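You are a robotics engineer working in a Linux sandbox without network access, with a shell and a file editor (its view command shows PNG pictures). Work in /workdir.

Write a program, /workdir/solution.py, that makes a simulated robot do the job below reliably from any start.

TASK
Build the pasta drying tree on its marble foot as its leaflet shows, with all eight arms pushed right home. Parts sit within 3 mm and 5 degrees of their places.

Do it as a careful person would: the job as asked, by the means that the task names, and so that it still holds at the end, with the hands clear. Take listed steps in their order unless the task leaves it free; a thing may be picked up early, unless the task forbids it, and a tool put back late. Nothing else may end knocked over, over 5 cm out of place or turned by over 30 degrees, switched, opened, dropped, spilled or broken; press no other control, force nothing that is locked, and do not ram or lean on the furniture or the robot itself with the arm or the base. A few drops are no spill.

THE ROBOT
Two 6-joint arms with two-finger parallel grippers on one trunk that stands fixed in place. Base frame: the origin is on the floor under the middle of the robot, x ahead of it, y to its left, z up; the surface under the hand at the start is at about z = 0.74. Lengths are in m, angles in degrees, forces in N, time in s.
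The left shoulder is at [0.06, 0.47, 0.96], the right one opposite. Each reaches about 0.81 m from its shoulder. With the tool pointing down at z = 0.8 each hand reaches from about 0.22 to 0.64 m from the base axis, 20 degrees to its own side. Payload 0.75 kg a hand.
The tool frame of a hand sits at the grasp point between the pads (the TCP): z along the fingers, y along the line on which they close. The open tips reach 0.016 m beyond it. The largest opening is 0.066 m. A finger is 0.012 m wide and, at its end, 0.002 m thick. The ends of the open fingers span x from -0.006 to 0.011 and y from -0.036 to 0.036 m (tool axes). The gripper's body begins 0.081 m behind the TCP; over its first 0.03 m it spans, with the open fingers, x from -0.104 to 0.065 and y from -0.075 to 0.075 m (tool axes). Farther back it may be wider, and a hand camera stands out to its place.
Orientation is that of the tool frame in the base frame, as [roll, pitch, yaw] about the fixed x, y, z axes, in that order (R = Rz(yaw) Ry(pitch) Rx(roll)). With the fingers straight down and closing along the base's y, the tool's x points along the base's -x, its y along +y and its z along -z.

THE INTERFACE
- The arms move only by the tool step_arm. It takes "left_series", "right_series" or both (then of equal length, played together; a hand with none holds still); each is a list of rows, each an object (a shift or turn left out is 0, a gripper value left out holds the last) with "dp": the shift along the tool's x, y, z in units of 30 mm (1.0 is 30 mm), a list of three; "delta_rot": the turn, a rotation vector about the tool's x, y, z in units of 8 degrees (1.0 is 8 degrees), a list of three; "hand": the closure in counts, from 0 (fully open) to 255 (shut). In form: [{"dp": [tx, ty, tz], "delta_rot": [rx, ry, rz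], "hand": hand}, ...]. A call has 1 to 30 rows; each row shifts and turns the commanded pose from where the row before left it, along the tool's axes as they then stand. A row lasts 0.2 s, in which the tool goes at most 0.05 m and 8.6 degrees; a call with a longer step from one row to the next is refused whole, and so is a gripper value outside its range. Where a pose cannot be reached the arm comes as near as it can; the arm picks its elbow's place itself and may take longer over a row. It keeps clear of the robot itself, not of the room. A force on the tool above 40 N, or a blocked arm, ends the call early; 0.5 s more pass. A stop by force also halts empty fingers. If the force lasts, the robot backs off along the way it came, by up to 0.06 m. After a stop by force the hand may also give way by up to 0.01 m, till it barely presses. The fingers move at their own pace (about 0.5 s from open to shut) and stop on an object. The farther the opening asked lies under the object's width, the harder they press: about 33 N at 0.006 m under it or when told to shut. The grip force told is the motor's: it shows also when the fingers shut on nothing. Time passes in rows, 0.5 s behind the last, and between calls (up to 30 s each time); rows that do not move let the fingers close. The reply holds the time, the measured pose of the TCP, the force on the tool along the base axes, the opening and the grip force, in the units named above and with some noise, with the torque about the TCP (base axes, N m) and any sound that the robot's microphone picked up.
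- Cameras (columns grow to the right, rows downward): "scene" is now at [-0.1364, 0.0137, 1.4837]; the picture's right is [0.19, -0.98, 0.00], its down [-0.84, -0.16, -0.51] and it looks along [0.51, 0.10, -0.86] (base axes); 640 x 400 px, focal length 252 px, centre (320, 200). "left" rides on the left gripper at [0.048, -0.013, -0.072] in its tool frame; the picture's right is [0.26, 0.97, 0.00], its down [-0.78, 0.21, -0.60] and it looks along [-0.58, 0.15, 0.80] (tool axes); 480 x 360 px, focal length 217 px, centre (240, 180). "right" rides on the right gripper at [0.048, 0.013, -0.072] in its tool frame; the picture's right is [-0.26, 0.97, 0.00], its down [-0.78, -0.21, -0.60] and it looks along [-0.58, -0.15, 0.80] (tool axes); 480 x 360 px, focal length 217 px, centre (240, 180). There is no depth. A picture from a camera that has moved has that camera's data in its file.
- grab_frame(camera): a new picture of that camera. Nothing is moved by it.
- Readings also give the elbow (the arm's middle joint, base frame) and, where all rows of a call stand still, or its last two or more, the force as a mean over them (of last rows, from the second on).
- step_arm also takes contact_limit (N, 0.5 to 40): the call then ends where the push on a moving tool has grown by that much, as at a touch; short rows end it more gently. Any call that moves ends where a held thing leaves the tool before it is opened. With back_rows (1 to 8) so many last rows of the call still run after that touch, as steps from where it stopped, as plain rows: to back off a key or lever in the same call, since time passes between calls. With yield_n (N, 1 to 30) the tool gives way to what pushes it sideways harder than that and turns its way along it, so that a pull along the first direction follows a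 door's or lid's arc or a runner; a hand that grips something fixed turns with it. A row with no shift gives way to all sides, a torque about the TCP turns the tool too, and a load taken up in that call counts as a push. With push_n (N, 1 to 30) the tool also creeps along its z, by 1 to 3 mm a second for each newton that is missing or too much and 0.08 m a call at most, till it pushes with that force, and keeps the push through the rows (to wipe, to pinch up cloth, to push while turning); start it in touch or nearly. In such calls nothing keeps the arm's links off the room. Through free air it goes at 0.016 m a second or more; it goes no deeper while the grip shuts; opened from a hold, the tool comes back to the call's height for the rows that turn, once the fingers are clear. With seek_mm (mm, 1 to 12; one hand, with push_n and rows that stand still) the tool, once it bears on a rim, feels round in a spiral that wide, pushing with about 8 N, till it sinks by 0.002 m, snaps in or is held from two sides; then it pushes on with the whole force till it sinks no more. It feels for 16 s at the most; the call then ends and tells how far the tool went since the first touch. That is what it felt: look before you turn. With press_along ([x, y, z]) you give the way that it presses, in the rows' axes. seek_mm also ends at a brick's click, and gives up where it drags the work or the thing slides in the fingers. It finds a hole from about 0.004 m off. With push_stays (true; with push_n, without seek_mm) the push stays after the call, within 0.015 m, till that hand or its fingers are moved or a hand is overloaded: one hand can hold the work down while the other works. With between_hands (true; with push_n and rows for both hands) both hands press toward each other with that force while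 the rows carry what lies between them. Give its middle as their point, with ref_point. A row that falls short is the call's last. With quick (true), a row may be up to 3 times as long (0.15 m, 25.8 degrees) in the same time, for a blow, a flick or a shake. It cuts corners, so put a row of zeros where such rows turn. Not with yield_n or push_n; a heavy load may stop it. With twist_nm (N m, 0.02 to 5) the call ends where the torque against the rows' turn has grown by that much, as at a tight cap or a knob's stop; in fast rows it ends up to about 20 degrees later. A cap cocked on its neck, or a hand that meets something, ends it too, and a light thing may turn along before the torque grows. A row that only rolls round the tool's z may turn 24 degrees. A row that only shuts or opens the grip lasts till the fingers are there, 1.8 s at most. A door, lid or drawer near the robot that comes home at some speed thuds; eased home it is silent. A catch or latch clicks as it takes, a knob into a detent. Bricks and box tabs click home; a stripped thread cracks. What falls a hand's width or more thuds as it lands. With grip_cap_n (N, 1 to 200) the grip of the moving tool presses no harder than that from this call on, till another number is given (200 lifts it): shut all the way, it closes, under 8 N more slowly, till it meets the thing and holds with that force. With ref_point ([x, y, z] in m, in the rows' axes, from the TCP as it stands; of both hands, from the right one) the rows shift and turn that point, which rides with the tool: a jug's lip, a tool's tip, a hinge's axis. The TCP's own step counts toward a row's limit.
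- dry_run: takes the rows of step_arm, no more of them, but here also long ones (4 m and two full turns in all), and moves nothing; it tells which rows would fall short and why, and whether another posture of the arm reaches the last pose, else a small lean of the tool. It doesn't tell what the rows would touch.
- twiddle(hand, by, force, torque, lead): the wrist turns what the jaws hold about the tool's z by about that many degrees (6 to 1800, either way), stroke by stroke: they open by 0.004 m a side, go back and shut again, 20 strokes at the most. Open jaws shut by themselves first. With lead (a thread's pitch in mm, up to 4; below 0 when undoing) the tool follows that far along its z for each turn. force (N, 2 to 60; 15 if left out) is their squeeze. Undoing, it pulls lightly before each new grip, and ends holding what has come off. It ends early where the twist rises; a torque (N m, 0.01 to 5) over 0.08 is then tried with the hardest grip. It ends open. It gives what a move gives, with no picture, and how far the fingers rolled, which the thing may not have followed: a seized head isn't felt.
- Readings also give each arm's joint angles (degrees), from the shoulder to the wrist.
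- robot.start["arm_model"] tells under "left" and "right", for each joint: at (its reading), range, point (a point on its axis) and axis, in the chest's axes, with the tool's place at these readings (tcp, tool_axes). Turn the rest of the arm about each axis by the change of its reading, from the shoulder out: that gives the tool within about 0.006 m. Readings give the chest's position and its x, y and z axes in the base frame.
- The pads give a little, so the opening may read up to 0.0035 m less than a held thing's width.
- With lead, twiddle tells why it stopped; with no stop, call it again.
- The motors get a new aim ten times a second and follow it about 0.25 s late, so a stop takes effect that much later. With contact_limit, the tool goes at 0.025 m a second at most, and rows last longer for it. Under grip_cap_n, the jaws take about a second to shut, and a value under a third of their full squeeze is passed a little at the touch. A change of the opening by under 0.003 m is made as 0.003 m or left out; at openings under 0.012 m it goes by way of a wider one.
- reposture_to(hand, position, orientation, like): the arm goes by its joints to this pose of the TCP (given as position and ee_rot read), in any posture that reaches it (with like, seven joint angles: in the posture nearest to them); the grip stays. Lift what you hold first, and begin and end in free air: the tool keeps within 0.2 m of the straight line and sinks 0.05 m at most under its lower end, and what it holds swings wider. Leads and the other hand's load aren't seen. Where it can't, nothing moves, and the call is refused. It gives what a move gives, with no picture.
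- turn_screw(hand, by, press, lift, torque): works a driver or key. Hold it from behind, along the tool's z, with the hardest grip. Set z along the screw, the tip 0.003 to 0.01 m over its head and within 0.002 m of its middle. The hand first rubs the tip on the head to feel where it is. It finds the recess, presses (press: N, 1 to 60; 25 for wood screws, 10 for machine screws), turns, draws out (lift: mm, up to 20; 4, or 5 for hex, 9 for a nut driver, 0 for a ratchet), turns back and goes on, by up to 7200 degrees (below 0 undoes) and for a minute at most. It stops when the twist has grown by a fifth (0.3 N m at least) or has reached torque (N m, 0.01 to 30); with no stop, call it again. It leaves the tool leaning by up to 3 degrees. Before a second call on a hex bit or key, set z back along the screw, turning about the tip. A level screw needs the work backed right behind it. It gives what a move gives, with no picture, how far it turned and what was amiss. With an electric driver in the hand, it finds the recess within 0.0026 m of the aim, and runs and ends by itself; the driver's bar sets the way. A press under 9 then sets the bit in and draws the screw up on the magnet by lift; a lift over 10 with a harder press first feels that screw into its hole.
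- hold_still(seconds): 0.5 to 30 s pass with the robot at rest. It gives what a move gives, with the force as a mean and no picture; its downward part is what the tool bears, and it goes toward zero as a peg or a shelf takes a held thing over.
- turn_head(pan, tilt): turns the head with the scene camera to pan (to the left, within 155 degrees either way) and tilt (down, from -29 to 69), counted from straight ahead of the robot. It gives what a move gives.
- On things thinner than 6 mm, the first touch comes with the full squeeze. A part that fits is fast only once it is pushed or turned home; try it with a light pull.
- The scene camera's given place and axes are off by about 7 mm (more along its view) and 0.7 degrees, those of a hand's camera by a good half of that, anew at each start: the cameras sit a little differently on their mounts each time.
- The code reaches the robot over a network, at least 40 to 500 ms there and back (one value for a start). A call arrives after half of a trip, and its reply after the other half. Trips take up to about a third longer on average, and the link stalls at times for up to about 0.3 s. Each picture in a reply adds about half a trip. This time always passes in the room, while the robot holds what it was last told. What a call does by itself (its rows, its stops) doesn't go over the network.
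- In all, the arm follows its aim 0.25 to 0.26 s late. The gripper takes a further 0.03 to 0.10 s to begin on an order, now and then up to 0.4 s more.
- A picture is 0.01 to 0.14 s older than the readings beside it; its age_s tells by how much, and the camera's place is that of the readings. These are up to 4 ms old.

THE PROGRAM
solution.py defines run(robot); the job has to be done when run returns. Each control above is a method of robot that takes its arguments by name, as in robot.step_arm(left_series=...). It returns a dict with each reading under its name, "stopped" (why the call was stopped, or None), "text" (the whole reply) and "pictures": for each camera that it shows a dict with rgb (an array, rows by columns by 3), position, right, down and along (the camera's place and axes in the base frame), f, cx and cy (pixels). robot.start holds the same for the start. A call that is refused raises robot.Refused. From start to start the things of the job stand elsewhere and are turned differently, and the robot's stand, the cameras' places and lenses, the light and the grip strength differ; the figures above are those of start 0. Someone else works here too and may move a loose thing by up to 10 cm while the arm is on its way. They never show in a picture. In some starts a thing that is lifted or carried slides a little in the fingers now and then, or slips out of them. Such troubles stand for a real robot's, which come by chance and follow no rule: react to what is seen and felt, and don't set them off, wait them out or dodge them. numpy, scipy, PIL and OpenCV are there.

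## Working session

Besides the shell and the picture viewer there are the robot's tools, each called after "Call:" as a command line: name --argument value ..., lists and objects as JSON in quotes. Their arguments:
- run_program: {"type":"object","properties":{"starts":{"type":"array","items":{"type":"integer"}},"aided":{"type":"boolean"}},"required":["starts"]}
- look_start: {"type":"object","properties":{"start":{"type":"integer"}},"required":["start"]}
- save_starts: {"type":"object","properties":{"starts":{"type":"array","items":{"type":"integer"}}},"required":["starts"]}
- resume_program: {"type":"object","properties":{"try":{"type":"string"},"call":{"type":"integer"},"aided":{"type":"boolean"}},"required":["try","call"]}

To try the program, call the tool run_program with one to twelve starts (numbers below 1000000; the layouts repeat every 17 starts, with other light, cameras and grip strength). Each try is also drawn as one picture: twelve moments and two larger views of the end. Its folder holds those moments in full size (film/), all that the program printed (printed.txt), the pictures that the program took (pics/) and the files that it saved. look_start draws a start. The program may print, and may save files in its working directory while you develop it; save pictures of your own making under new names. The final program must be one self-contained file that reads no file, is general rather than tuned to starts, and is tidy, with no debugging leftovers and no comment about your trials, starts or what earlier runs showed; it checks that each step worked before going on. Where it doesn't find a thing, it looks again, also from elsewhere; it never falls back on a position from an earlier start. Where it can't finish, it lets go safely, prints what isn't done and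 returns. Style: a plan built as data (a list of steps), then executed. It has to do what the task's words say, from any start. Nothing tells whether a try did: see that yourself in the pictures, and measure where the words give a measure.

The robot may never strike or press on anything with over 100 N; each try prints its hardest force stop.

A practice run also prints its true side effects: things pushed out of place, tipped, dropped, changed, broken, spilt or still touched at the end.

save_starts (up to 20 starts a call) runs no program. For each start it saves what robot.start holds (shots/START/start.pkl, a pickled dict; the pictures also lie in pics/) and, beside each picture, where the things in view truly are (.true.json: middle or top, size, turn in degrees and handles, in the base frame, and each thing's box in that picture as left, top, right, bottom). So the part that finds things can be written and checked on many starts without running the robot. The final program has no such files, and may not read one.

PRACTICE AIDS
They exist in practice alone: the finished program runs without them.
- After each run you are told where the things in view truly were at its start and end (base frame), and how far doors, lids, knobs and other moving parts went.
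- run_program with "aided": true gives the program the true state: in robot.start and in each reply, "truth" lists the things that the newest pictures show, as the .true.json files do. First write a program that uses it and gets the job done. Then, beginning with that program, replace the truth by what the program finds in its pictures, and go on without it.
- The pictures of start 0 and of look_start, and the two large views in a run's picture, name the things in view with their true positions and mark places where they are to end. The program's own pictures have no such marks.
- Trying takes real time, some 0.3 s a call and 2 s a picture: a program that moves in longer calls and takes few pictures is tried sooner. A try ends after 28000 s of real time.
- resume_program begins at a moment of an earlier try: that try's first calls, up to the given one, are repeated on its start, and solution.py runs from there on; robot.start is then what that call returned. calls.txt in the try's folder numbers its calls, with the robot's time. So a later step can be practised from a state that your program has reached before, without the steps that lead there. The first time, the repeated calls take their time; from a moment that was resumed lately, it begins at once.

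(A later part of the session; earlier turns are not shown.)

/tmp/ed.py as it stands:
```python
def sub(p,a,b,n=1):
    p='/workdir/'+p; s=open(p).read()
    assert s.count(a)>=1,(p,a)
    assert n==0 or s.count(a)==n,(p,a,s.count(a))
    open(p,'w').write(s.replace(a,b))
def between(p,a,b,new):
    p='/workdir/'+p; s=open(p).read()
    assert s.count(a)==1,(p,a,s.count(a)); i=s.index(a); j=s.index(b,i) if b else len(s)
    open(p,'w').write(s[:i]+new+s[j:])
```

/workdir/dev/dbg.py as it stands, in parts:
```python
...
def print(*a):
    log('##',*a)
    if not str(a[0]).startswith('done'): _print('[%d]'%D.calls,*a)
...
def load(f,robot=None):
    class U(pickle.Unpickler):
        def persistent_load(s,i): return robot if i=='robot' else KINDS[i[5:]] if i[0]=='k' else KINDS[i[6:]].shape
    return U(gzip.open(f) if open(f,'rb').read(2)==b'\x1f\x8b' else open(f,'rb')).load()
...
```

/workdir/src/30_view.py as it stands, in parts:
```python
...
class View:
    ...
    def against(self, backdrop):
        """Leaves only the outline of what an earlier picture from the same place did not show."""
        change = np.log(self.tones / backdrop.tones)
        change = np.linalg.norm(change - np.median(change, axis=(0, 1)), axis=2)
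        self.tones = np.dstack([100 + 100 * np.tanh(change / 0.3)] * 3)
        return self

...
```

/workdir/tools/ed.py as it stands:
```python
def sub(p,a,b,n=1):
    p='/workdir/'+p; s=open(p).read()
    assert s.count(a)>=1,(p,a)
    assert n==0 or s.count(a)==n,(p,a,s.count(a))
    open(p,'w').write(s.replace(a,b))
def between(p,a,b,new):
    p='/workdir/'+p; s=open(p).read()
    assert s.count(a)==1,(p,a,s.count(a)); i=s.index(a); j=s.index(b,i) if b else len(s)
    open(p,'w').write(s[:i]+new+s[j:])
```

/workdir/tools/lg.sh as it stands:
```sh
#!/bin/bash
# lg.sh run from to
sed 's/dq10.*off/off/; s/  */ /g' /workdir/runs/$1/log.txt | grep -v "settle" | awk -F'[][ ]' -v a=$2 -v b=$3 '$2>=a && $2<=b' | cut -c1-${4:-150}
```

```bash
cd /workdir; tools/lg.sh 038_start218 655 690 170 | grep -v -E "track (dark hub|foot|column|spacer|finial|teal hub) OK" | head -40; tools/lg.sh 038_start218 190 230 170 | grep -E "arm 8|##|DROP|GRASP" | head -20; python - <<'E'
import json,glob
last=None
for f in sorted(glob.glob('/workdir/runs/038_start218/truth*.json'))[:170]:
    T=json.load(open(f)); a=sorted([round(x*1000) for x in t['centre']] for t in T if t['name']=='drying arm' and t['centre'][2]<0.85)
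    if a!=last and a and int(f[-8:-5])>35: print(f[-8:-5],a)
    last=a or last
E
```

```text
[655 1597s] pic 179 left
[656 1597s] pic 180 right
[656 1597s] track arm 6 OK 0.98/55 0.98/54 [ 0.1 0.2 -0.1 1. -0.8 0.5]
[658 1602s] pic 181 left
[658 1602s] track arm 6 OK 0.64/47 0.66/47 [-0.5 -0.4 -0.5 -0.6 0.4 -0.1]
[661 1606s] pic 182 right
[661 1606s] track arm 6 OK 0.99/79 0.99/79 [ 0.3 0. 0. 0.2 -0.2 -0.1]
[664 1612s] push right [ 0.8 0.2 -0.2 -0. -0.3 -0.2] F [-12.9 -15.9 -5. ] other [ 0.1 0.1 -0. ] off [ 0.4 0.2 15.4]
[665 1613s] push right [-2. 2. -0.1 0.3 0.1 0.7] F [-12.2 -16.3 -4.4] other [0. 0. 0.] off [ 0.2 -1.9 9.8]
[666 1615s] push right [-0.9 -0.9 -1. -0.5 -0. -0.1] F [-15.6 -20.9 -4.6] other [1.3 2.6 0.1] off [ 0.7 -0.2 0.3]
[667 1615s] pic 183 right
[667 1615s] track arm 6 OK 0.99/68 0.99/68 [-0.1 -0.2 -0.1 0.3 -0.2 0.1]
[667 1615s] PRESSED arm 6 [0.7 0.3 0.5 0.4 0.1 0.6]
[671 1621s] pic 184 right
[671 1621s] track arm 6 OK 0.98/109 [ 0.3 -0.1 1.4 -0.7 0.6 0.1]
[671 1621s] PROUD arm 6 -0.3 [ 0.7 0.3 -0.3 -0.1 0.9 -0.1] foot [499, 71, 760] y150 t0 | column [499, 71, 839] y148 t0 | dark hub [499, 72, 922] y56 t0 | spacer [499, 72,
[671 1621s] ## done: push arm 3 of 4 home in the teal hub
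[678 1641s] pic 185 left
[678 1641s] truth foot [499, 71, 760] y150 t0 | column [499, 71, 838] y148 t0 | dark hub [499, 71, 921] y57 t0 | spacer [499, 71, 959] y-34 t0 | teal hub [499, 71, 997] y
[682 1649s] GRASPED left teal hub () w 55.9 tilt 40 [-0.8 0. -0.1 0. 0. -0. ] q [-54. 37. 55. 38. 74. -71.]
[685 1669s] TURNED -98 -95.9 F [ 9.1 -5.8 4.1] [502.1 70.5 740.4]
[686 1671s] TURNED 2 3.3 F [-1.8 2.1 -1.5] [502.1 70.5 740.4]
[687 1671s] pic 186 left
[689 1676s] pic 187 right
[689 1676s] ident arm 8 NO 0.68/131 [727.5 -66. 764.1]
[689 1676s] ident arm 8 NO 0.97/97 [ 535.2 -424.7 810.7]
[200 444s] GRASPED right arm 2 (0,) w 8.9 tilt 35 [0. 0. 0.4 0. 0. 0. ] q [ 32. 26. 128. 102. 18. -135.]
[202 448s] DROPPED arm 2 3 [ 394.6 -116.5 832.1]
[204 450s] ## trouble (push arm 1 of 4 home in the dark hub): the arm 2 was let fall
[206 456s] track arm 8 OK 0.92/140 [ 0.1 -0.1 -0.1 0. -0. -0.1]
[212 496s] track arm 8 OK 0.93/107 [ 0. -0. -0. 0. -0. -0.]
[224 550s] track arm 8 OK 0.76/96 0.75/95 [-0.1 -0.1 0. -0. 0. 0. ]
[228 566s] track arm 8 OK 0.94/124 [-0. 0.1 -0.1 0. -0. -0.1]
056 [[415, -157, 5], [425, -190, 761], [457, -204, 761], [489, -218, 761], [521, -232, 761], [553, -246, 761], [585, -260, 761], [617, -274, 761]]
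075 [[424, -190, 761], [456, -204, 761], [488, -218, 761], [552, -246, 761], [585, -260, 761], [617, -274, 761]]
091 [[423, -190, 761], [488, -218, 761], [552, -246, 761], [584, -260, 761], [616, -274, 761]]
101 [[424, -190, 761], [488, -218, 761], [584, -260, 761], [616, -274, 761]]
111 [[423, -190, 761], [487, -218, 761], [616, -274, 761]]
114 [[423, -190, 761], [487, -218, 761], [588, -253, 796], [616, -274, 761]]
115 [[424, -190, 761], [488, -218, 761], [589, -251, 761], [616, -274, 761]]
120 [[424, -190, 761], [488, -218, 761], [616, -274, 761]]
143 [[424, -190, 761], [488, -218, 761]]
165 [[488, -218, 761]]
```

```bash
cd /workdir; export OMP_NUM_THREADS=1 OPENBLAS_NUM_THREADS=1; python - <<'E'
import sys; sys.path.insert(0,'tools')
from ed import *
sub('src/30_view.py','''        self.tones = np.dstack([100 + 100 * np.tanh(change / 0.3)] * 3)
''','''        self.tones, self.chance = np.dstack([100 + 100 * np.tanh(change / 0.3)] * 3), 0.44
''')
E
timeout 500 python dev/fake.py 15 3 2>&1 | tail -8 | cut -c1-200; tools/exp.sh "MAXFAIL=20"
```

```text
15 12s calls 371 out 30 foot [479. -98.] W [420. -10.] | l:teal hub t35 s0.4 | l:spacer t55 sinf | r:foot t25 s0.2 | l:column t35 s0.5 | l:dark hub t25 s0.7 | r:arm 1 t35 s1.4 | l:spacer t35 s0.6 | l:
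3 10s calls 374 out 5 foot [411.  25.] W [360. -10.] | l:spacer t25 s0.6 | l:finial t5 s0.5 | r:foot t25 s0.1 | l:column t35 s0.7 | l:dark hub t15 s0.7 | r:arm 1 t25 s1.2 | r:arm 2 t25 s0.7 | r:arm 3 
```

Call:
run_program --starts '[236,253,228,229,230,231,232,233,234,235,237,238]' --aided true

```text
start 236: the program ran to its end; ended at 1384 s after 620 calls; force stops 0; side effects: none; picture: runs/040_start236/film.png
truly, at the start (base frame, m): marble foot middle [0.479, -0.098, 0.76], turned -124.0 degrees; tall column middle [0.558, 0.173, 0.812], turned 100.0 degrees; dark hub middle [0.392, 0.33, 0.765], turned 35.0 degrees; short spacer middle [0.615, 0.067, 0.767], turned 137.0 degrees; teal hub middle [0.535, 0.06, 0.765], turned 120.0 degrees; ball finial middle [0.384, 0.22, 0.766], turned -92.0 degrees; drying arm middle [0.361, -0.364, 0.761], turned 0.0 degrees; drying arm middle [0.395, -0.357, 0.761], turned 0.0 degrees; drying arm middle [0.429, -0.351, 0.761], turned 0.0 degrees; drying arm middle [0.464, -0.345, 0.761], turned 0.0 degrees; drying arm middle [0.498, -0.338, 0.761], turned 0.0 degrees; drying arm middle [0.533, -0.332, 0.761], turned 0.0 degrees; drying arm middle [0.567, -0.325, 0.761], turned 0.0 degrees; drying arm middle [0.602, -0.319, 0.761], turned 0.0 degrees; arm rest middle [0.481, -0.341, 0.75], turned -80.0 degrees
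truly, at the end (base frame, m): marble foot middle [0.421, -0.017, 0.76], turned 44.0 degrees; tall column middle [0.421, -0.017, 0.838], turned -136.0 degrees; dark hub middle [0.421, -0.017, 0.921], turned 134.0 degrees; short spacer middle [0.421, -0.017, 0.959], turned 133.0 degrees; teal hub middle [0.421, -0.017, 0.997], turned -47.0 degrees; ball finial middle [0.421, -0.017, 1.034], turned -47.0 degrees; drying arm middle [0.503, -0.017, 0.919], turned 179.0 degrees; drying arm middle [0.421, 0.065, 0.919], turned -91.0 degrees; drying arm middle [0.339, -0.017, 0.919], turned -1.0 degrees; drying arm middle [0.421, -0.098, 0.919], turned 89.0 degrees; drying arm middle [0.475, -0.078, 0.995], turned 132.0 degrees; drying arm middle [0.482, 0.037, 0.995], turned -138.0 degrees; drying arm middle [0.367, 0.043, 0.995], turned -48.0 degrees; drying arm middle [0.36, -0.071, 0.995], turned 42.0 degrees
[122] trouble (put the dark hub on the column): the dark hub is turned another way
[620] calls 620 pics 137 cpu 73

start 253: the program ran to its end; ended at 1450 s after 653 calls; force stops 0; side effects: none; picture: runs/040_start253/film.png
truly, at the start (base frame, m): marble foot middle [0.479, -0.098, 0.76], turned -124.0 degrees; tall column middle [0.558, 0.173, 0.812], turned 100.0 degrees; dark hub middle [0.391, 0.33, 0.765], turned 35.0 degrees; short spacer middle [0.615, 0.067, 0.767], turned 138.0 degrees; teal hub middle [0.535, 0.061, 0.765], turned 120.0 degrees; ball finial middle [0.384, 0.221, 0.766], turned -92.0 degrees; drying arm middle [0.361, -0.363, 0.761], turned 0.0 degrees; drying arm middle [0.395, -0.357, 0.761], turned 0.0 degrees; drying arm middle [0.43, -0.351, 0.761], turned 0.0 degrees; drying arm middle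 [0.464, -0.344, 0.761], turned 0.0 degrees; drying arm middle [0.498, -0.338, 0.761], turned 0.0 degrees; drying arm middle [0.533, -0.332, 0.761], turned 0.0 degrees; drying arm middle [0.567, -0.325, 0.761], turned 0.0 degrees; drying arm middle [0.602, -0.319, 0.761], turned 0.0 degrees; arm rest middle [0.481, -0.341, 0.75], turned -79.0 degrees
truly, at the end (base frame, m): marble foot middle [0.423, -0.013, 0.76], turned -43.0 degrees; tall column middle [0.423, -0.013, 0.838], turned 137.0 degrees; dark hub middle [0.423, -0.013, 0.921], turned 47.0 degrees; short spacer middle [0.423, -0.013, 0.959], turned -134.0 degrees; teal hub middle [0.423, -0.013, 0.997], turned -45.0 degrees; ball finial middle [0.424, -0.013, 1.034], turned -45.0 degrees; drying arm middle [0.506, -0.009, 0.919], turned -178.0 degrees; drying arm middle [0.419, 0.068, 0.919], turned -88.0 degrees; drying arm middle [0.342, -0.018, 0.919], turned 2.0 degrees; drying arm middle [0.427, -0.094, 0.919], turned 92.0 degrees; drying arm middle [0.48, -0.072, 0.995], turned 135.0 degrees; drying arm middle [0.479, 0.045, 0.995], turned -134.0 degrees; drying arm middle [0.367, 0.045, 0.995], turned -45.0 degrees; drying arm middle [0.365, -0.07, 0.995], turned 44.0 degrees
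[39] trouble (make room for the tree): the left arm can't reach a pose
[582] trouble (push arm 4 of 4 home in the teal hub): the arm 1 does not go into its fit
[599] trouble (push arm 4 of 4 home in the teal hub): the arm 1 does not go into its fit
[653] calls 653 pics 147 cpu 91

start 228: the program ran to its end; ended at 1366 s after 600 calls; force stops 0; side effects: none; picture: runs/040_start228/film.png
truly, at the start (base frame, m): marble foot middle [0.32, -0.057, 0.76], turned -83.0 degrees; tall column middle [0.38, 0.242, 0.812], turned -6.0 degrees; dark hub middle [0.277, 0.326, 0.765], turned 88.0 degrees; short spacer middle [0.498, 0.088, 0.767], turned 150.0 degrees; teal hub middle [0.331, 0.13, 0.765], turned 128.0 degrees; ball finial middle [0.238, 0.121, 0.766], turned -81.0 degrees; drying arm middle [0.248, -0.308, 0.761], turned 0.0 degrees; drying arm middle [0.283, -0.31, 0.761], turned 0.0 degrees; drying arm middle [0.318, -0.313, 0.761], turned 0.0 degrees; drying arm middle [0.353, -0.316, 0.761], turned 0.0 degrees; drying arm middle [0.388, -0.319, 0.761], turned 0.0 degrees; drying arm middle [0.423, -0.321, 0.761], turned 0.0 degrees; drying arm middle [0.458, -0.324, 0.761], turned 0.0 degrees; drying arm middle [0.492, -0.327, 0.761], turned 0.0 degrees; arm rest middle [0.37, -0.317, 0.75], turned -94.0 degrees; leaflet middle [0.654, -0.279, 0.873], turned -90.0 degrees
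truly, at the end (base frame, m): marble foot middle [0.329, -0.05, 0.76], turned 40.0 degrees; tall column middle [0.329, -0.05, 0.838], turned 129.0 degrees; dark hub middle [0.329, -0.05, 0.921], turned -142.0 degrees; short spacer middle [0.329, -0.05, 0.959], turned 127.0 degrees; teal hub middle [0.329, -0.05, 0.997], turned 126.0 degrees; ball finial middle [0.329, -0.05, 1.034], turned 36.0 degrees; drying arm middle [0.41, -0.058, 0.919], turned 89.0 degrees; drying arm middle [0.337, 0.031, 0.919], turned -96.0 degrees; drying arm middle [0.248, -0.043, 0.919], turned -6.0 degrees; drying arm middle [0.322, -0.131, 0.919], turned 84.0 degrees; drying arm middle [0.377, -0.116, 0.995], turned 126.0 degrees; drying arm middle [0.397, -0.003, 0.995], turned -145.0 degrees; drying arm middle [0.283, 0.017, 0.995], turned -55.0 degrees; drying arm middle [0.262, -0.096, 0.995], turned 35.0 degrees; arm rest middle [0.381, -0.319, 0.75], turned -94.0 degrees
[108] trouble (put the dark hub on the column): the dark hub is turned another way
[600] calls 600 pics 138 cpu 71

start 229: the program ran to its end; ended at 1310 s after 644 calls; force stops 0; side effects: none; picture: runs/040_start229/film.png
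truly, at the start (base frame, m): marble foot middle [0.385, -0.126, 0.76], turned -154.0 degrees; tall column middle [0.524, 0.3, 0.812], turned -17.0 degrees; dark hub middle [0.325, 0.267, 0.765], turned 166.0 degrees; short spacer middle [0.514, 0.115, 0.767], turned -25.0 degrees; teal hub middle [0.515, 0.028, 0.765], turned 176.0 degrees; ball finial middle [0.509, 0.225, 0.766], turned -60.0 degrees; drying arm middle [0.318, -0.359, 0.761], turned 0.0 degrees; drying arm middle [0.353, -0.36, 0.761], turned 0.0 degrees; drying arm middle [0.388, -0.361, 0.761], turned 0.0 degrees; drying arm middle [0.423, -0.361, 0.761], turned 0.0 degrees; drying arm middle [0.458, -0.362, 0.761], turned 0.0 degrees; drying arm middle [0.493, -0.363, 0.761], turned 0.0 degrees; drying arm middle [0.528, -0.363, 0.761], turned 0.0 degrees; drying arm middle [0.563, -0.364, 0.761], turned 0.0 degrees; arm rest middle [0.44, -0.362, 0.75], turned -91.0 degrees; leaflet middle [0.699, -0.27, 0.873], turned -90.0 degrees
truly, at the end (base frame, m): marble foot middle [0.369, -0.047, 0.76], turned -45.0 degrees; tall column middle [0.369, -0.047, 0.838], turned 44.0 degrees; dark hub middle [0.369, -0.047, 0.921], turned -45.0 degrees; short spacer middle [0.369, -0.047, 0.959], turned -136.0 degrees; teal hub middle [0.369, -0.047, 0.997], turned -136.0 degrees; ball finial middle [0.369, -0.047, 1.034], turned -136.0 degrees; drying arm middle [0.451, -0.046, 0.919], turned -180.0 degrees; drying arm middle [0.367, 0.035, 0.919], turned -90.0 degrees; drying arm middle [0.287, -0.049, 0.919], turned 0.0 degrees; drying arm middle [0.37, -0.129, 0.919], turned 90.0 degrees; drying arm middle [0.425, -0.107, 0.995], turned 133.0 degrees; drying arm middle [0.428, 0.009, 0.995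], turned -136.0 degrees; drying arm middle [0.314, 0.012, 0.995], turned -47.0 degrees; drying arm middle [0.31, -0.103, 0.995], turned 43.0 degrees; arm rest middle [0.433, -0.362, 0.75], turned -92.0 degrees
[76] trouble (bring the foot within reach): the foot slipped in the left hand
[644] calls 644 pics 137 cpu 67

start 230: the program ran to its end; ended at 1553 s after 764 calls; force stops 0; side effects: none; picture: runs/040_start230/film.png
truly, at the start (base frame, m): marble foot middle [0.528, -0.201, 0.76], turned 156.0 degrees; tall column middle [0.541, -0.041, 0.812], turned -84.0 degrees; dark hub middle [0.578, 0.095, 0.765], turned -117.0 degrees; short spacer middle [0.43, 0.268, 0.767], turned -32.0 degrees; teal hub middle [0.46, 0.118, 0.765], turned -74.0 degrees; drying arm middle [0.365, -0.41, 0.761], turned 0.0 degrees; drying arm middle [0.4, -0.411, 0.761], turned 0.0 degrees; drying arm middle [0.435, -0.412, 0.761], turned 0.0 degrees; drying arm middle [0.47, -0.413, 0.761], turned 0.0 degrees; drying arm middle [0.505, -0.414, 0.761], turned 0.0 degrees; drying arm middle [0.54, -0.416, 0.761], turned 0.0 degrees; drying arm middle [0.575, -0.417, 0.761], turned 0.0 degrees; drying arm middle [0.61, -0.418, 0.761], turned 0.0 degrees; arm rest middle [0.488, -0.414, 0.75], turned -92.0 degrees
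truly, at the end (base frame, m): marble foot middle [0.419, -0.011, 0.76], turned -44.0 degrees; tall column middle [0.419, -0.011, 0.838], turned 46.0 degrees; dark hub middle [0.419, -0.012, 0.921], turned -43.0 degrees; short spacer middle [0.419, -0.012, 0.959], turned 47.0 degrees; teal hub middle [0.419, -0.012, 0.997], turned 137.0 degrees; ball finial middle [0.419, -0.012, 1.034], turned 47.0 degrees; drying arm middle [0.5, -0.007, 0.919], turned -178.0 degrees; drying arm middle [0.414, 0.07, 0.919], turned -88.0 degrees; drying arm middle [0.338, -0.016, 0.919], turned 3.0 degrees; drying arm middle [0.424, -0.093, 0.919], turned 92.0 degrees; drying arm middle [0.479, -0.067, 0.995], turned 137.0 degrees; drying arm middle [0.474, 0.048, 0.995], turned -132.0 degrees; drying arm middle [0.36, 0.044, 0.995], turned -43.0 degrees; drying arm middle [0.365, -0.072, 0.995], turned 48.0 degrees; arm rest middle [0.482, -0.414, 0.75], turned -92.0 degrees
[119] trouble (put the dark hub on the column): the dark hub slipped in the left hand
[142] trouble (put the dark hub on the column): the column was not seen where it should be
[148] trouble (put the dark hub on the column): the column was not seen where it should be
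[178] trouble (put the dark hub on the column): the column was not seen where it should be
[182] trouble (put the dark hub on the column): the column was not seen where it should be
[416] trouble (push arm 4 of 4 home in the dark hub): the arm 5 does not go into its fit
[477] trouble (put the teal hub on the spacer): the teal hub was not seen where it should be
[647] trouble (push arm 3 of 4 home in the teal hub): the arm 2 does not go into its fit
[764] calls 764 pics 168 cpu 83

start 231: the program ran to its end; ended at 1219 s after 613 calls; force stops 0; side effects: none; picture: runs/040_start231/film.png
truly, at the start (base frame, m): marble foot middle [0.592, 0.084, 0.76], turned 7.0 degrees; tall column middle [0.539, 0.215, 0.812], turned -3.0 degrees; dark hub middle [0.43, 0.099, 0.765], turned -98.0 degrees; short spacer middle [0.591, 0.31, 0.767], turned -44.0 degrees; teal hub middle [0.686, 0.382, 0.765], turned 150.0 degrees; ball finial middle [0.488, 0.406, 0.766], turned 172.0 degrees; drying arm middle [0.457, -0.254, 0.761], turned 0.0 degrees; drying arm middle [0.491, -0.262, 0.761], turned 0.0 degrees; drying arm middle [0.525, -0.269, 0.761], turned 0.0 degrees; drying arm middle [0.559, -0.276, 0.761], turned 0.0 degrees; drying arm middle [0.594, -0.283, 0.761], turned 0.0 degrees; drying arm middle [0.628, -0.29, 0.761], turned 0.0 degrees; drying arm middle [0.662, -0.297, 0.761], turned 0.0 degrees; drying arm middle [0.696, -0.304, 0.761], turned 0.0 degrees; arm rest middle [0.577, -0.279, 0.75], turned -102.0 degrees
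truly, at the end (base frame, m): marble foot middle [0.502, 0.073, 0.76], turned 147.0 degrees; tall column middle [0.503, 0.074, 0.838], turned -122.0 degrees; dark hub middle [0.503, 0.074, 0.921], turned 59.0 degrees; short spacer middle [0.503, 0.074, 0.959], turned -31.0 degrees; teal hub middle [0.503, 0.074, 0.997], turned 150.0 degrees; ball finial middle [0.502, 0.074, 1.034], turned -119.0 degrees; drying arm middle [0.581, 0.095, 0.919], turned -165.0 degrees; drying arm middle [0.481, 0.152, 0.919], turned -75.0 degrees; drying arm middle [0.424, 0.052, 0.919], turned 15.0 degrees; drying arm middle [0.524, -0.005, 0.919], turned 104.0 degrees; drying arm middle [0.572, 0.032, 0.995], turned 149.0 degrees; drying arm middle [0.542, 0.144, 0.995], turned -120.0 degrees; drying arm middle [0.433, 0.116, 0.995], turned -31.0 degrees; drying arm middle [0.461, 0.004, 0.995], turned 145.0 degrees
[64] trouble (bring the foot within reach): the foot slipped in the left hand
[261] trouble (push arm 3 of 4 home in the dark hub): the arm 6 does not go into its fit
[613] calls 613 pics 141 cpu 79

start 232: the program ran to its end; ended at 1254 s after 605 calls; force stops 0; side effects: none; picture: runs/040_start232/film.png
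truly, at the start (base frame, m): marble foot middle [0.411, -0.083, 0.76], turned -102.0 degrees; tall column middle [0.493, 0.049, 0.812], turned 121.0 degrees; dark hub middle [0.562, 0.122, 0.765], turned 3.0 degrees; short spacer middle [0.4, 0.31, 0.767], turned 59.0 degrees; teal hub middle [0.374, 0.121, 0.765], turned -41.0 degrees; ball finial middle [0.44, 0.23, 0.766], turned -104.0 degrees; drying arm middle [0.314, -0.283, 0.761], turned 0.0 degrees; drying arm middle [0.349, -0.283, 0.761], turned 0.0 degrees; drying arm middle [0.384, -0.282, 0.761], turned 0.0 degrees; drying arm middle [0.419, -0.281, 0.761], turned 0.0 degrees; drying arm middle [0.454, -0.281, 0.761], turned 0.0 degrees; drying arm middle [0.489, -0.28, 0.761], turned 0.0 degrees; drying arm middle [0.524, -0.279, 0.761], turned 0.0 degrees; drying arm middle [0.559, -0.279, 0.761], turned 0.0 degrees; arm rest middle [0.437, -0.281, 0.75], turned -89.0 degrees; leaflet middle [0.742, -0.224, 0.873], turned -90.0 degrees
truly, at the end (base frame, m): marble foot middle [0.417, -0.008, 0.76], turned 45.0 degrees; tall column middle [0.417, -0.008, 0.838], turned -46.0 degrees; dark hub middle [0.417, -0.008, 0.921], turned 134.0 degrees; short spacer middle [0.417, -0.008, 0.959], turned -136.0 degrees; teal hub middle [0.417, -0.008, 0.997], turned -47.0 degrees; ball finial middle [0.417, -0.007, 1.034], turned -47.0 degrees; drying arm middle [0.499, -0.007, 0.919], turned 180.0 degrees; drying arm middle [0.416, 0.073, 0.919], turned -90.0 degrees; drying arm middle [0.336, -0.009, 0.919], turned 0.0 degrees; drying arm middle [0.418, -0.089, 0.919], turned 90.0 degrees; drying arm middle [0.471, -0.069, 0.995], turned 132.0 degrees; drying arm middle [0.478, 0.046, 0.995],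 turned -138.0 degrees; drying arm middle [0.363, 0.053, 0.995], turned -48.0 degrees; drying arm middle [0.357, -0.062, 0.995], turned 42.0 degrees
[605] calls 605 pics 133 cpu 66

start 233: the program ran to its end; ended at 1662 s after 697 calls; force stops 0; side effects: none; picture: runs/040_start233/film.png
truly, at the start (base frame, m): marble foot middle [0.461, -0.118, 0.76], turned -67.0 degrees; tall column middle [0.403, 0.245, 0.812], turned 57.0 degrees; dark hub middle [0.336, 0.034, 0.765], turned -96.0 degrees; short spacer middle [0.313, 0.148, 0.767], turned 9.0 degrees; teal hub middle [0.31, -0.142, 0.765], turned -15.0 degrees; ball finial middle [0.452, 0.103, 0.766], turned -171.0 degrees; drying arm middle [0.282, -0.427, 0.761], turned 0.0 degrees; drying arm middle [0.314, -0.414, 0.761], turned 0.0 degrees; drying arm middle [0.346, -0.4, 0.761], turned 0.0 degrees; drying arm middle [0.379, -0.387, 0.761], turned 0.0 degrees; drying arm middle [0.411, -0.373, 0.761], turned 0.0 degrees; drying arm middle [0.443, -0.36, 0.761], turned 0.0 degrees; drying arm middle [0.476, -0.347, 0.761], turned 0.0 degrees; drying arm middle [0.508, -0.333, 0.761], turned 0.0 degrees; arm rest middle [0.395, -0.38, 0.75], turned -68.0 degrees; leaflet middle [0.716, -0.326, 0.873], turned -89.0 degrees
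truly, at the end (base frame, m): marble foot middle [0.392, -0.029, 0.76], turned 46.0 degrees; tall column middle [0.392, -0.03, 0.838], turned 46.0 degrees; dark hub middle [0.392, -0.03, 0.921], turned -44.0 degrees; short spacer middle [0.392, -0.03, 0.959], turned 136.0 degrees; teal hub middle [0.392, -0.03, 0.997], turned -134.0 degrees; ball finial middle [0.393, -0.03, 1.034], turned -44.0 degrees; drying arm middle [0.473, -0.026, 0.919], turned -179.0 degrees; drying arm middle [0.388, 0.052, 0.919], turned -88.0 degrees; drying arm middle [0.311, -0.033, 0.919], turned 2.0 degrees; drying arm middle [0.395, -0.111, 0.919], turned 91.0 degrees; drying arm middle [0.449, -0.088, 0.995], turned 135.0 degrees; drying arm middle [0.45, 0.028, 0.995], turned -135.0 degrees; drying arm middle [0.335, 0.028, 0.995], turned -45.0 degrees; drying arm middle [0.335, -0.087, 0.995], turned 45.0 degrees; arm rest middle [0.403, -0.377, 0.75], turned -68.0 degrees
[62] trouble (make room for the tree): the teal hub is turned another way
[156] trouble (bring the foot within reach): the foot slipped in the right hand
[162] trouble (bring the foot within reach): the dark hub is no longer where it was
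[697] calls 697 pics 162 cpu 81

start 234: the program ran to its end; ended at 1442 s after 604 calls; force stops 0; side effects: none; picture: runs/040_start234/film.png
truly, at the start (base frame, m): marble foot middle [0.442, 0.049, 0.76], turned 16.0 degrees; tall column middle [0.532, 0.43, 0.812], turned 176.0 degrees; dark hub middle [0.411, 0.479, 0.765], turned 130.0 degrees; short spacer middle [0.576, 0.068, 0.767], turned 90.0 degrees; teal hub middle [0.438, 0.326, 0.765], turned 13.0 degrees; ball finial middle [0.429, 0.197, 0.766], turned 49.0 degrees; drying arm middle [0.348, -0.18, 0.761], turned 0.0 degrees; drying arm middle [0.382, -0.186, 0.761], turned 0.0 degrees; drying arm middle [0.417, -0.191, 0.761], turned 0.0 degrees; drying arm middle [0.451, -0.197, 0.761], turned 0.0 degrees; drying arm middle [0.486, -0.202, 0.761], turned 0.0 degrees; drying arm middle [0.52, -0.208, 0.761], turned 0.0 degrees; drying arm middle [0.555, -0.213, 0.761], turned 0.0 degrees; drying arm middle [0.589, -0.219, 0.761], turned 0.0 degrees; arm rest middle [0.468, -0.2, 0.75], turned -99.0 degrees
truly, at the end (base frame, m): marble foot middle [0.447, 0.054, 0.76], turned 155.0 degrees; tall column middle [0.447, 0.054, 0.838], turned 64.0 degrees; dark hub middle [0.447, 0.054, 0.921], turned -116.0 degrees; short spacer middle [0.447, 0.054, 0.959], turned 153.0 degrees; teal hub middle [0.447, 0.054, 0.997], turned 153.0 degrees; ball finial middle [0.447, 0.054, 1.034], turned 153.0 degrees; drying arm middle [0.523, 0.082, 0.919], turned -161.0 degrees; drying arm middle [0.418, 0.131, 0.919], turned -71.0 degrees; drying arm middle [0.37, 0.026, 0.919], turned 19.0 degrees; drying arm middle [0.475, -0.022, 0.919], turned 109.0 degrees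; drying arm middle [0.518, 0.017, 0.995], turned 153.0 degrees; drying arm middle [0.485, 0.126, 0.995], turned -118.0 degrees; drying arm middle [0.375, 0.092, 0.995], turned -28.0 degrees; drying arm middle [0.409, -0.018, 0.995], turned 62.0 degrees
[96] trouble (put the dark hub on the column): the dark hub is turned another way
[544] trouble (push arm 4 of 4 home in the teal hub): the arm 6 does not go into its fit
[604] calls 604 pics 138 cpu 71

start 235: the program ran to its end; ended at 875 s after 464 calls; force stops 1, the hardest at 40 N; side effects: none; picture: runs/040_start235/film.png
truly, at the start (base frame, m): marble foot middle [0.543, 0.048, 0.76], turned -77.0 degrees; tall column middle [0.46, 0.29, 0.812], turned -79.0 degrees; dark hub middle [0.576, 0.351, 0.765], turned 170.0 degrees; short spacer middle [0.594, 0.256, 0.767], turned -32.0 degrees; teal hub middle [0.478, 0.194, 0.765], turned 51.0 degrees; ball finial middle [0.371, 0.295, 0.766], turned 179.0 degrees; drying arm middle [0.392, -0.176, 0.761], turned 0.0 degrees; drying arm middle [0.424, -0.19, 0.761], turned 0.0 degrees; drying arm middle [0.456, -0.204, 0.761], turned 0.0 degrees; drying arm middle [0.488, -0.218, 0.761], turned 0.0 degrees; drying arm middle [0.52, -0.232, 0.761], turned 0.0 degrees; drying arm middle [0.552, -0.246, 0.761], turned 0.0 degrees; drying arm middle [0.584, -0.26, 0.761], turned 0.0 degrees; drying arm middle [0.616, -0.274, 0.761], turned 0.0 degrees; arm rest middle [0.504, -0.225, 0.75], turned -114.0 degrees
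truly, at the end (base frame, m): marble foot middle [0.495, 0.064, 0.76], turned -85.0 degrees; tall column middle [0.495, 0.064, 0.838], turned -85.0 degrees; dark hub middle [0.495, 0.064, 0.921], turned -177.0 degrees; short spacer middle [0.389, 0.381, 0.767], turned -150.0 degrees; teal hub middle [0.466, 0.399, 0.765], turned -91.0 degrees; ball finial middle [0.386, 0.276, 0.766], turned -120.0 degrees; drying arm middle [0.399, -0.152, 0.761], turned 156.0 degrees; drying arm middle [0.422, -0.189, 0.761], turned -113.0 degrees; drying arm middle [0.453, -0.203, 0.761], turned -113.0 degrees; drying arm middle [0.486, -0.217, 0.761], turned -113.0 degrees; drying arm middle [0.518, -0.231, 0.761], turned -113.0 degrees; drying arm middle [0.55, -0.245, 0.761], turned -113.0 degrees; drying arm middle [0.582, -0.259, 0.761], turned -113.0 degrees; drying arm middle [0.614, -0.273, 0.761], turned -113.0 degrees
[193] trouble (push arm 1 of 4 home in the dark hub): the arm 6 does not go into its fit
[214] trouble (push arm 1 of 4 home in the dark hub): the arm 6 does not go into its fit
[241] trouble (push arm 1 of 4 home in the dark hub): the arm 6 does not go into its fit
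[263] trouble (push arm 1 of 4 home in the dark hub): the arm 6 does not go into its fit
[313] trouble (push arm 1 of 4 home in the dark hub): the arm 6 does not go into its fit
[333] trouble (push arm 1 of 4 home in the dark hub): the arm 6 does not go into its fit
[344] trouble (push arm 1 of 4 home in the dark hub): the arm 6 lay awkwardly in the hand
[380] trouble (push arm 1 of 4 home in the dark hub): the arm 6 does not go into its fit
[403] trouble (push arm 1 of 4 home in the dark hub): the arm 6 does not go into its fit
[451] trouble (push arm 1 of 4 home in the dark hub): the arm 6 does not go into its fit
[464] not done: push arm 1 of 4 home in the dark hub
[464] calls 464 pics 120 cpu 60

start 237: the program ran to its end; ended at 891 s after 446 calls; force stops 0; side effects: pt arm is still touched; picture: runs/040_start237/film.png
truly, at the start (base frame, m): marble foot middle [0.446, 0.03, 0.76], turned 91.0 degrees; tall column middle [0.539, 0.313, 0.812], turned -162.0 degrees; dark hub middle [0.423, 0.214, 0.765], turned 167.0 degrees; short spacer middle [0.338, 0.171, 0.767], turned 78.0 degrees; teal hub middle [0.538, 0.204, 0.765], turned 109.0 degrees; ball finial middle [0.425, 0.326, 0.766], turned 158.0 degrees; drying arm middle [0.324, -0.3, 0.761], turned 0.0 degrees; drying arm middle [0.359, -0.297, 0.761], turned 0.0 degrees; drying arm middle [0.394, -0.294, 0.761], turned 0.0 degrees; drying arm middle [0.429, -0.291, 0.761], turned 0.0 degrees; drying arm middle [0.464, -0.288, 0.761], turned 0.0 degrees; drying arm middle [0.499, -0.285, 0.761], turned 0.0 degrees; drying arm middle [0.533, -0.282, 0.761], turned 0.0 degrees; drying arm middle [0.568, -0.279, 0.761], turned 0.0 degrees; arm rest middle [0.446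, -0.29, 0.75], turned -85.0 degrees; leaflet middle [0.699, -0.22, 0.873], turned -90.0 degrees
truly, at the end (base frame, m): marble foot middle [0.425, 0.014, 0.76], turned 136.0 degrees; tall column middle [0.425, 0.014, 0.838], turned 135.0 degrees; dark hub middle [0.425, 0.014, 0.921], turned 44.0 degrees; short spacer middle [0.425, 0.014, 0.959], turned 44.0 degrees; teal hub middle [0.425, 0.014, 0.997], turned 44.0 degrees; ball finial middle [0.425, 0.326, 0.766], turned 158.0 degrees; drying arm middle [0.424, -0.068, 0.919], turned 89.0 degrees; drying arm middle [0.506, 0.012, 0.919], turned 179.0 degrees; drying arm middle [0.426, 0.095, 0.919], turned -91.0 degrees; drying arm middle [0.343, 0.015, 0.919], turned -1.0 degrees; drying arm middle [0.254, -0.497, 1.063], turned -178.0 degrees; drying arm middle [0.506, -0.284, 0.761], turned -60.0 degrees; drying arm middle [0.542, -0.281, 0.761], turned 11.0 degrees; drying arm middle [0.576, -0.277, 0.761], turned -52.0 degrees
[416] trouble (push arm 1 of 4 home in the teal hub): the arm 5 is not to be seen in the right hand
[425] trouble (push arm 1 of 4 home in the teal hub): the arm 5 is not to be seen in the right hand
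[433] trouble (push arm 1 of 4 home in the teal hub): the arm 5 is not to be seen in the right hand
[441] trouble (push arm 1 of 4 home in the teal hub): the arm 5 is not to be seen in the right hand
[441] trouble (push arm 1 of 4 home in the teal hub): there is no place to put the arm 5 down
[441] trouble (push arm 1 of 4 home in the teal hub): there is no place to put the arm 5 down
[441] trouble (push arm 1 of 4 home in the teal hub): there is no place to put the arm 5 down
[441] trouble (push arm 1 of 4 home in the teal hub): there is no place to put the arm 5 down
[441] trouble (push arm 1 of 4 home in the teal hub): there is no place to put the arm 5 down
[441] trouble (push arm 1 of 4 home in the teal hub): there is no place to put the arm 5 down
[445] there is no place to put the arm 5 down
[446] not done: push arm 1 of 4 home in the teal hub
[446] calls 446 pics 107 cpu 61

start 238: the program ran to its end; ended at 1224 s after 551 calls; force stops 0; side effects: none; picture: runs/040_start238/film.png
truly, at the start (base frame, m): marble foot middle [0.434, 0.022, 0.76], turned -101.0 degrees; tall column middle [0.329, 0.437, 0.812], turned -178.0 degrees; dark hub middle [0.468, 0.426, 0.765], turned -21.0 degrees; short spacer middle [0.449, 0.294, 0.767], turned -170.0 degrees; teal hub middle [0.396, 0.191, 0.765], turned -13.0 degrees; ball finial middle [0.563, 0.343, 0.766], turned -154.0 degrees; drying arm middle [0.291, -0.246, 0.761], turned 180.0 degrees; drying arm middle [0.325, -0.239, 0.761], turned 180.0 degrees; drying arm middle [0.36, -0.232, 0.761], turned 180.0 degrees; drying arm middle [0.394, -0.226, 0.761], turned 180.0 degrees; drying arm middle [0.429, -0.219, 0.761], turned 180.0 degrees; drying arm middle [0.463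, -0.212, 0.761], turned 180.0 degrees; drying arm middle [0.497, -0.206, 0.761], turned 180.0 degrees; drying arm middle [0.532, -0.199, 0.761], turned 180.0 degrees; arm rest middle [0.411, -0.222, 0.75], turned -79.0 degrees; leaflet middle [0.699, -0.17, 0.873], turned -90.0 degrees
truly, at the end (base frame, m): marble foot middle [0.417, 0.023, 0.76], turned 49.0 degrees; tall column middle [0.417, 0.023, 0.838], turned -41.0 degrees; dark hub middle [0.417, 0.023, 0.921], turned -41.0 degrees; short spacer middle [0.417, 0.023, 0.959], turned -41.0 degrees; teal hub middle [0.417, 0.023, 0.997], turned 139.0 degrees; ball finial middle [0.417, 0.023, 1.034], turned 139.0 degrees; drying arm middle [0.498, 0.031, 0.919], turned -175.0 degrees; drying arm middle [0.409, 0.104, 0.919], turned -85.0 degrees; drying arm middle [0.336, 0.015, 0.919], turned 5.0 degrees; drying arm middle [0.425, -0.058, 0.919], turned 95.0 degrees; drying arm middle [0.478, -0.031, 0.995], turned 138.0 degrees; drying arm middle [0.471, 0.084, 0.995], turned -131.0 degrees; drying arm middle [0.357, 0.077, 0.995], turned -42.0 degrees; drying arm middle [0.364, -0.038, 0.995], turned 49.0 degrees
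[551] calls 551 pics 131 cpu 76
```

```bash
cd /workdir; tools/lg.sh 040_start235 160 245 190 | grep -v -E "track (foot|column|spacer|finial|teal hub) OK"
```

```text
[161 336s] pic 41 right
[161 336s] track arm 6 OK 0.99/151 [-0.4 -4.8 1.2 -0.3 0.1 -0.5]
[163 338s] pic 42 right
[163 338s] track arm 6 OK 0.98/141 [ 0.5 -0. 1.2 0.2 0.1 -0.1]
[169 349s] GRASPED right arm 6 (0,) w 8.8 tilt 35 [-0.4 0. 0.5 -0. 0.1 0. ] q [ 32. 27. 127. 98. 18. -130.]
[172 357s] pic 43 left
[172 357s] track dark hub OK 0.94/189 0.95/189 [ 0. 0.1 0. 0. -0. 0. ]
[173 357s] pic 44 right
[173 357s] track arm 6 OK 0.97/61 0.98/59 [ 1. 0.8 -0.2 1. -0.9 0.2]
[173 357s] track foot NO 0.37/26 0.40/71 [505.1 69.4 739.7]
[173 357s] track column NO 0.51/225 0.51/225 [505.1 69.4 765.7]
[173 357s] track dark hub NO 0.47/45 0.46/46 [504.8 69. 895.8]
[176 364s] pic 45 left
[176 364s] track arm 6 NO 0.53/64 0.54/59 [441.5 -4.6 953.1]
[178 366s] pic 46 left
[178 366s] track arm 6 NO 0.45/75 0.55/64 [453.6 7.6 952.4]
[181 371s] pic 47 right
[181 371s] track arm 6 OK 0.97/76 0.97/77 [ 0.1 0. -0.2 -0.1 0.1 -0.1]
[181 371s] track foot NO 0.19/37 0.38/73 [505.1 69.4 739.7]
[181 371s] track column NO 0.51/137 0.51/137 [505.1 69.4 765.7]
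[185 378s] push right [-0.8 0.5 -1.7 0. 0. 0.2] F [-14. -13.9 -1.3] other [-0. 0.1 -0. ] off [ 1.7 -0.7 16.3]
[186 380s] push right [ 0.7 -0.9 -1.3 -0.2 -0.1 0.1] F [-12.9 -15. -1.6] other [0. 0. 0.] off [ 1.2 1.3 10.3]
[187 382s] push right [-1.6 -0.2 -1.6 0. 0.2 -0. ] F [-13.7 -15. -2.1] other [0. 0. 0.] off [ 1.4 -1. -2.7]
[188 383s] push right [ 0.2 -0.5 -1.6 -0.2 0.1 0. ] F [-14.6 -15.7 -2.7] other [0. 0. 0.] off [ 1.3 0.5 -7.7]
[189 385s] push right [-1. -1.1 -1.6 -0.2 0.2 -0. ] F [-13.5 -16.9 -2.6] other [0. 0. 0.] off [ 1.1 -0. -10.4]
[190 385s] pic 48 right
[190 385s] track arm 6 OK 1.00/61 1.00/61 [ 0.2 0.1 0.1 0.2 -0.1 -0.2]
[191 385s] pic 49 right
[191 385s] track arm 6 OK 1.00/61 1.00/61 [ 0. 0. 0.1 0.1 -0.1 -0.1]
[193 390s] ## trouble (push arm 1 of 4 home in the dark hub): the arm 6 does not go into its fit
[195 393s] pic 50 left
[195 393s] track dark hub OK 0.93/189 0.93/189 [ 0. -0. 0. 0. -0. -0.]
[196 393s] pic 51 right
[196 393s] track arm 6 OK 0.97/59 0.97/59 [-0. -0. -0. -0. -0. 0.]
[196 393s] track foot NO 0.29/73 0.54/93 [505.4 69.6 739.7]
[196 393s] track column NO 0.52/201 0.71/251 [505.4 69.6 765.7]
[196 393s] track dark hub NO 0.41/54 0.33/39 [504.8 69.1 895.7]
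[198 398s] pic 52 left
[198 398s] track arm 6 OK 0.46/57 0.60/57 [15.7 14.3 -1.9 -1.2 0.9 -0.2]
[201 402s] pic 53 right
[201 402s] track arm 6 OK 0.72/60 0.99/77 [-13. -15.3 -0.6 0.6 -0.5 -0. ]
[201 402s] track foot NO 0.15/34 0.36/87 [505. 68.9 739.8]
[201 402s] track dark hub NO 0.13/15 [504.3 70.2 895.4]
[203 405s] pic 54 right
[203 405s] track arm 6 OK 0.99/77 0.99/77 [-0. -0. 0. 0.1 0.1 0. ]
[203 405s] track foot NO 0.37/36 0.38/35 [504.9 71.5 739.5]
[203 405s] track dark hub NO 0.14/35 0.14/35 [504.3 70.3 895.4]
[206 411s] push right [ 1.8 -3.2 -2.4 -0. 0.3 -0.3] F [-15.6 -19.4 -2.1] other [1.9 2. 0.2] off [ 1.9 2.6 20. ]
[207 416s] rock right [ 2.3 -2.5 -1.4 -0. 0.6 -0.4] F [ -9.1 -11.6 1.6] other [-1.8 -1.7 -0.1] off [ 0.4 3.6 16.7]
[208 417s] push right [ 4. -3.2 -0.3 0.1 -0.1 -0.7] F [-12.3 -17.8 -1.4] other [-0. 0.1 -0.1] off [-0.2 5. 10.2]
[209 419s] push right [ 3.5 -2.5 -1. 0.4 0.4 -0.6] F [-12.9 -18.6 -1.4] other [ 0.1 0.2 -0.1] off [ 0.2 4.2 -3.8]
[210 421s] push right [ 3.5 -3.3 -1.1 0. 0.4 -0.6] F [-12.6 -19. -1.8] other [-0. 0.1 -0. ] off [-0.1 4.9 -7.1]
[211 422s] push right [ 4.5 -2.7 -0.8 -0.3 -0.1 -0.2] F [-13.4 -18.5 -1.9] other [-0. 0.1 -0. ] off [ -0.2 5.8 -12.1]
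[212 422s] pic 55 right
[212 422s] track arm 6 OK 0.17/66 1.00/63 [-0.1 -0.8 1.3 2. -1.1 -2. ]
[214 427s] ## trouble (push arm 1 of 4 home in the dark hub): the arm 6 does not go into its fit
[216 430s] pic 56 left
[216 430s] track dark hub OK 0.93/189 0.93/189 [-0. -0.3 0. -0.7 0. -0. ]
[217 430s] pic 57 right
[217 430s] track arm 6 OK 0.75/55 1.00/56 [ 0.1 0.3 -1.7 -0.9 0.8 1.5]
[217 430s] track foot NO 0.34/29 0.39/62 [505. 71.4 739.5]
[217 430s] track dark hub NO 0.12/32 0.12/32 [504.1 70.7 895.5]
[219 434s] pic 58 left
[219 434s] track arm 6 NO 0.44/55 0.63/27 [441.6 -1.7 954.1]
[221 436s] pic 59 left
[221 436s] track arm 6 OK 0.50/70 0.54/82 [12.1 13.8 0.5 0.9 -0.7 0. ]
[224 441s] pic 60 right
[224 441s] track arm 6 OK 0.78/64 1.00/79 [-11.8 -13.2 0.7 -0.2 0.3 0.5]
[224 441s] track foot NO 0.19/35 0.39/36 [505.1 71. 739.5]
[224 441s] track column NO 0.59/69 0.59/69 [505.2 71.1 765.4]
[224 441s] track dark hub NO 0.29/41 0.29/41 [503.9 70.2 895.5]
[226 444s] pic 61 right
[226 444s] track arm 6 OK 0.99/79 0.99/80 [-0. -0. 0. 0.1 0.1 0. ]
[226 444s] track foot NO 0.11/35 0.34/77 [505.1 71. 739.5]
[226 444s] track column NO 0.55/80 0.55/80 [505.2 71.1 765.4]
[226 444s] track dark hub NO 0.05/37 0.05/37 [503.9 70.2 895.5]
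[231 453s] push right [ 2. -3.6 -3. -0.1 0.5 -0.7] F [-15. -22.3 -2.1] other [1.4 1.7 0.5] off [ 3.4 0.4 19.7]
[232 457s] rock right [ 2.7 -4. -3.4 -0.1 0.6 -0.6] F [-13.1 -16.5 -0.6] other [-0.1 -0. 0.2] off [ 3.7 1.7 19.4]
[233 457s] pic 62 right
[233 457s] track arm 6 OK 0.16/73 1.00/72 [ 0.1 -0.9 1.2 2.2 -1.1 -2.8]
[233 457s] track dark hub NO 0.17/29 0.17/29 [506.4 73.1 896.4]
[234 460s] push right [ 7.5 -5.8 -1. -0.1 0.2 -1.3] F [-13.1 -17.8 -2.7] other [-0.4 -0.4 -0. ] off [ 0.9 6.5 14.9]
[235 462s] push right [ 6.6 -5.3 -0.4 0.1 0.1 -1.1] F [-12.1 -20.2 -2. ] other [-0.2 -0. -0.3] off [0.1 5.9 9. ]
[236 464s] push right [ 6.5 -4.9 -0.5 -0.1 0.1 -1. ] F [-13. -21.3 -2.7] other [-0.3 -0. -0.1] off [ 0.1 6. -5.4]
[237 465s] push right [ 6.6 -5.3 -1. -0.1 0.1 -1. ] F [-13.2 -21.5 -2. ] other [-0.2 -0. -0. ] off [ 0.5 6.5 -9.4]
[238 467s] push right [ 6.4 -5.4 -0.6 -0.1 0.1 -1. ] F [-13.2 -20.6 -2.4] other [0. 0. 0.] off [ 0.2 6.4 -13.2]
[239 467s] pic 63 right
[239 467s] track arm 6 OK 0.83/64 0.85/65 [ 0. -0.5 -0.6 -0.4 -0.2 -0.9]
[239 467s] track dark hub NO 0.17/12 [505.3 72.7 895.9]
[241 472s] ## trouble (push arm 1 of 4 home in the dark hub): the arm 6 does not go into its fit
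[243 474s] pic 64 left
[243 474s] track dark hub OK 0.93/189 0.93/189 [-0. -0.2 0.1 -0.7 0.1 -0. ]
[244 474s] pic 65 right
[244 474s] track arm 6 OK 0.19/57 0.96/47 [-3.3 -4.2 -2.4 -0.8 1. 2.7]
[244 474s] track foot NO 0.30/35 0.51/81 [504.9 70.7 739.5]
[244 474s] track column NO 0.54/146 0.54/146 [504.9 70.8 765.5]
[244 474s] track dark hub NO 0.41/29 0.41/29 [503.6 70.1 895.8]
```

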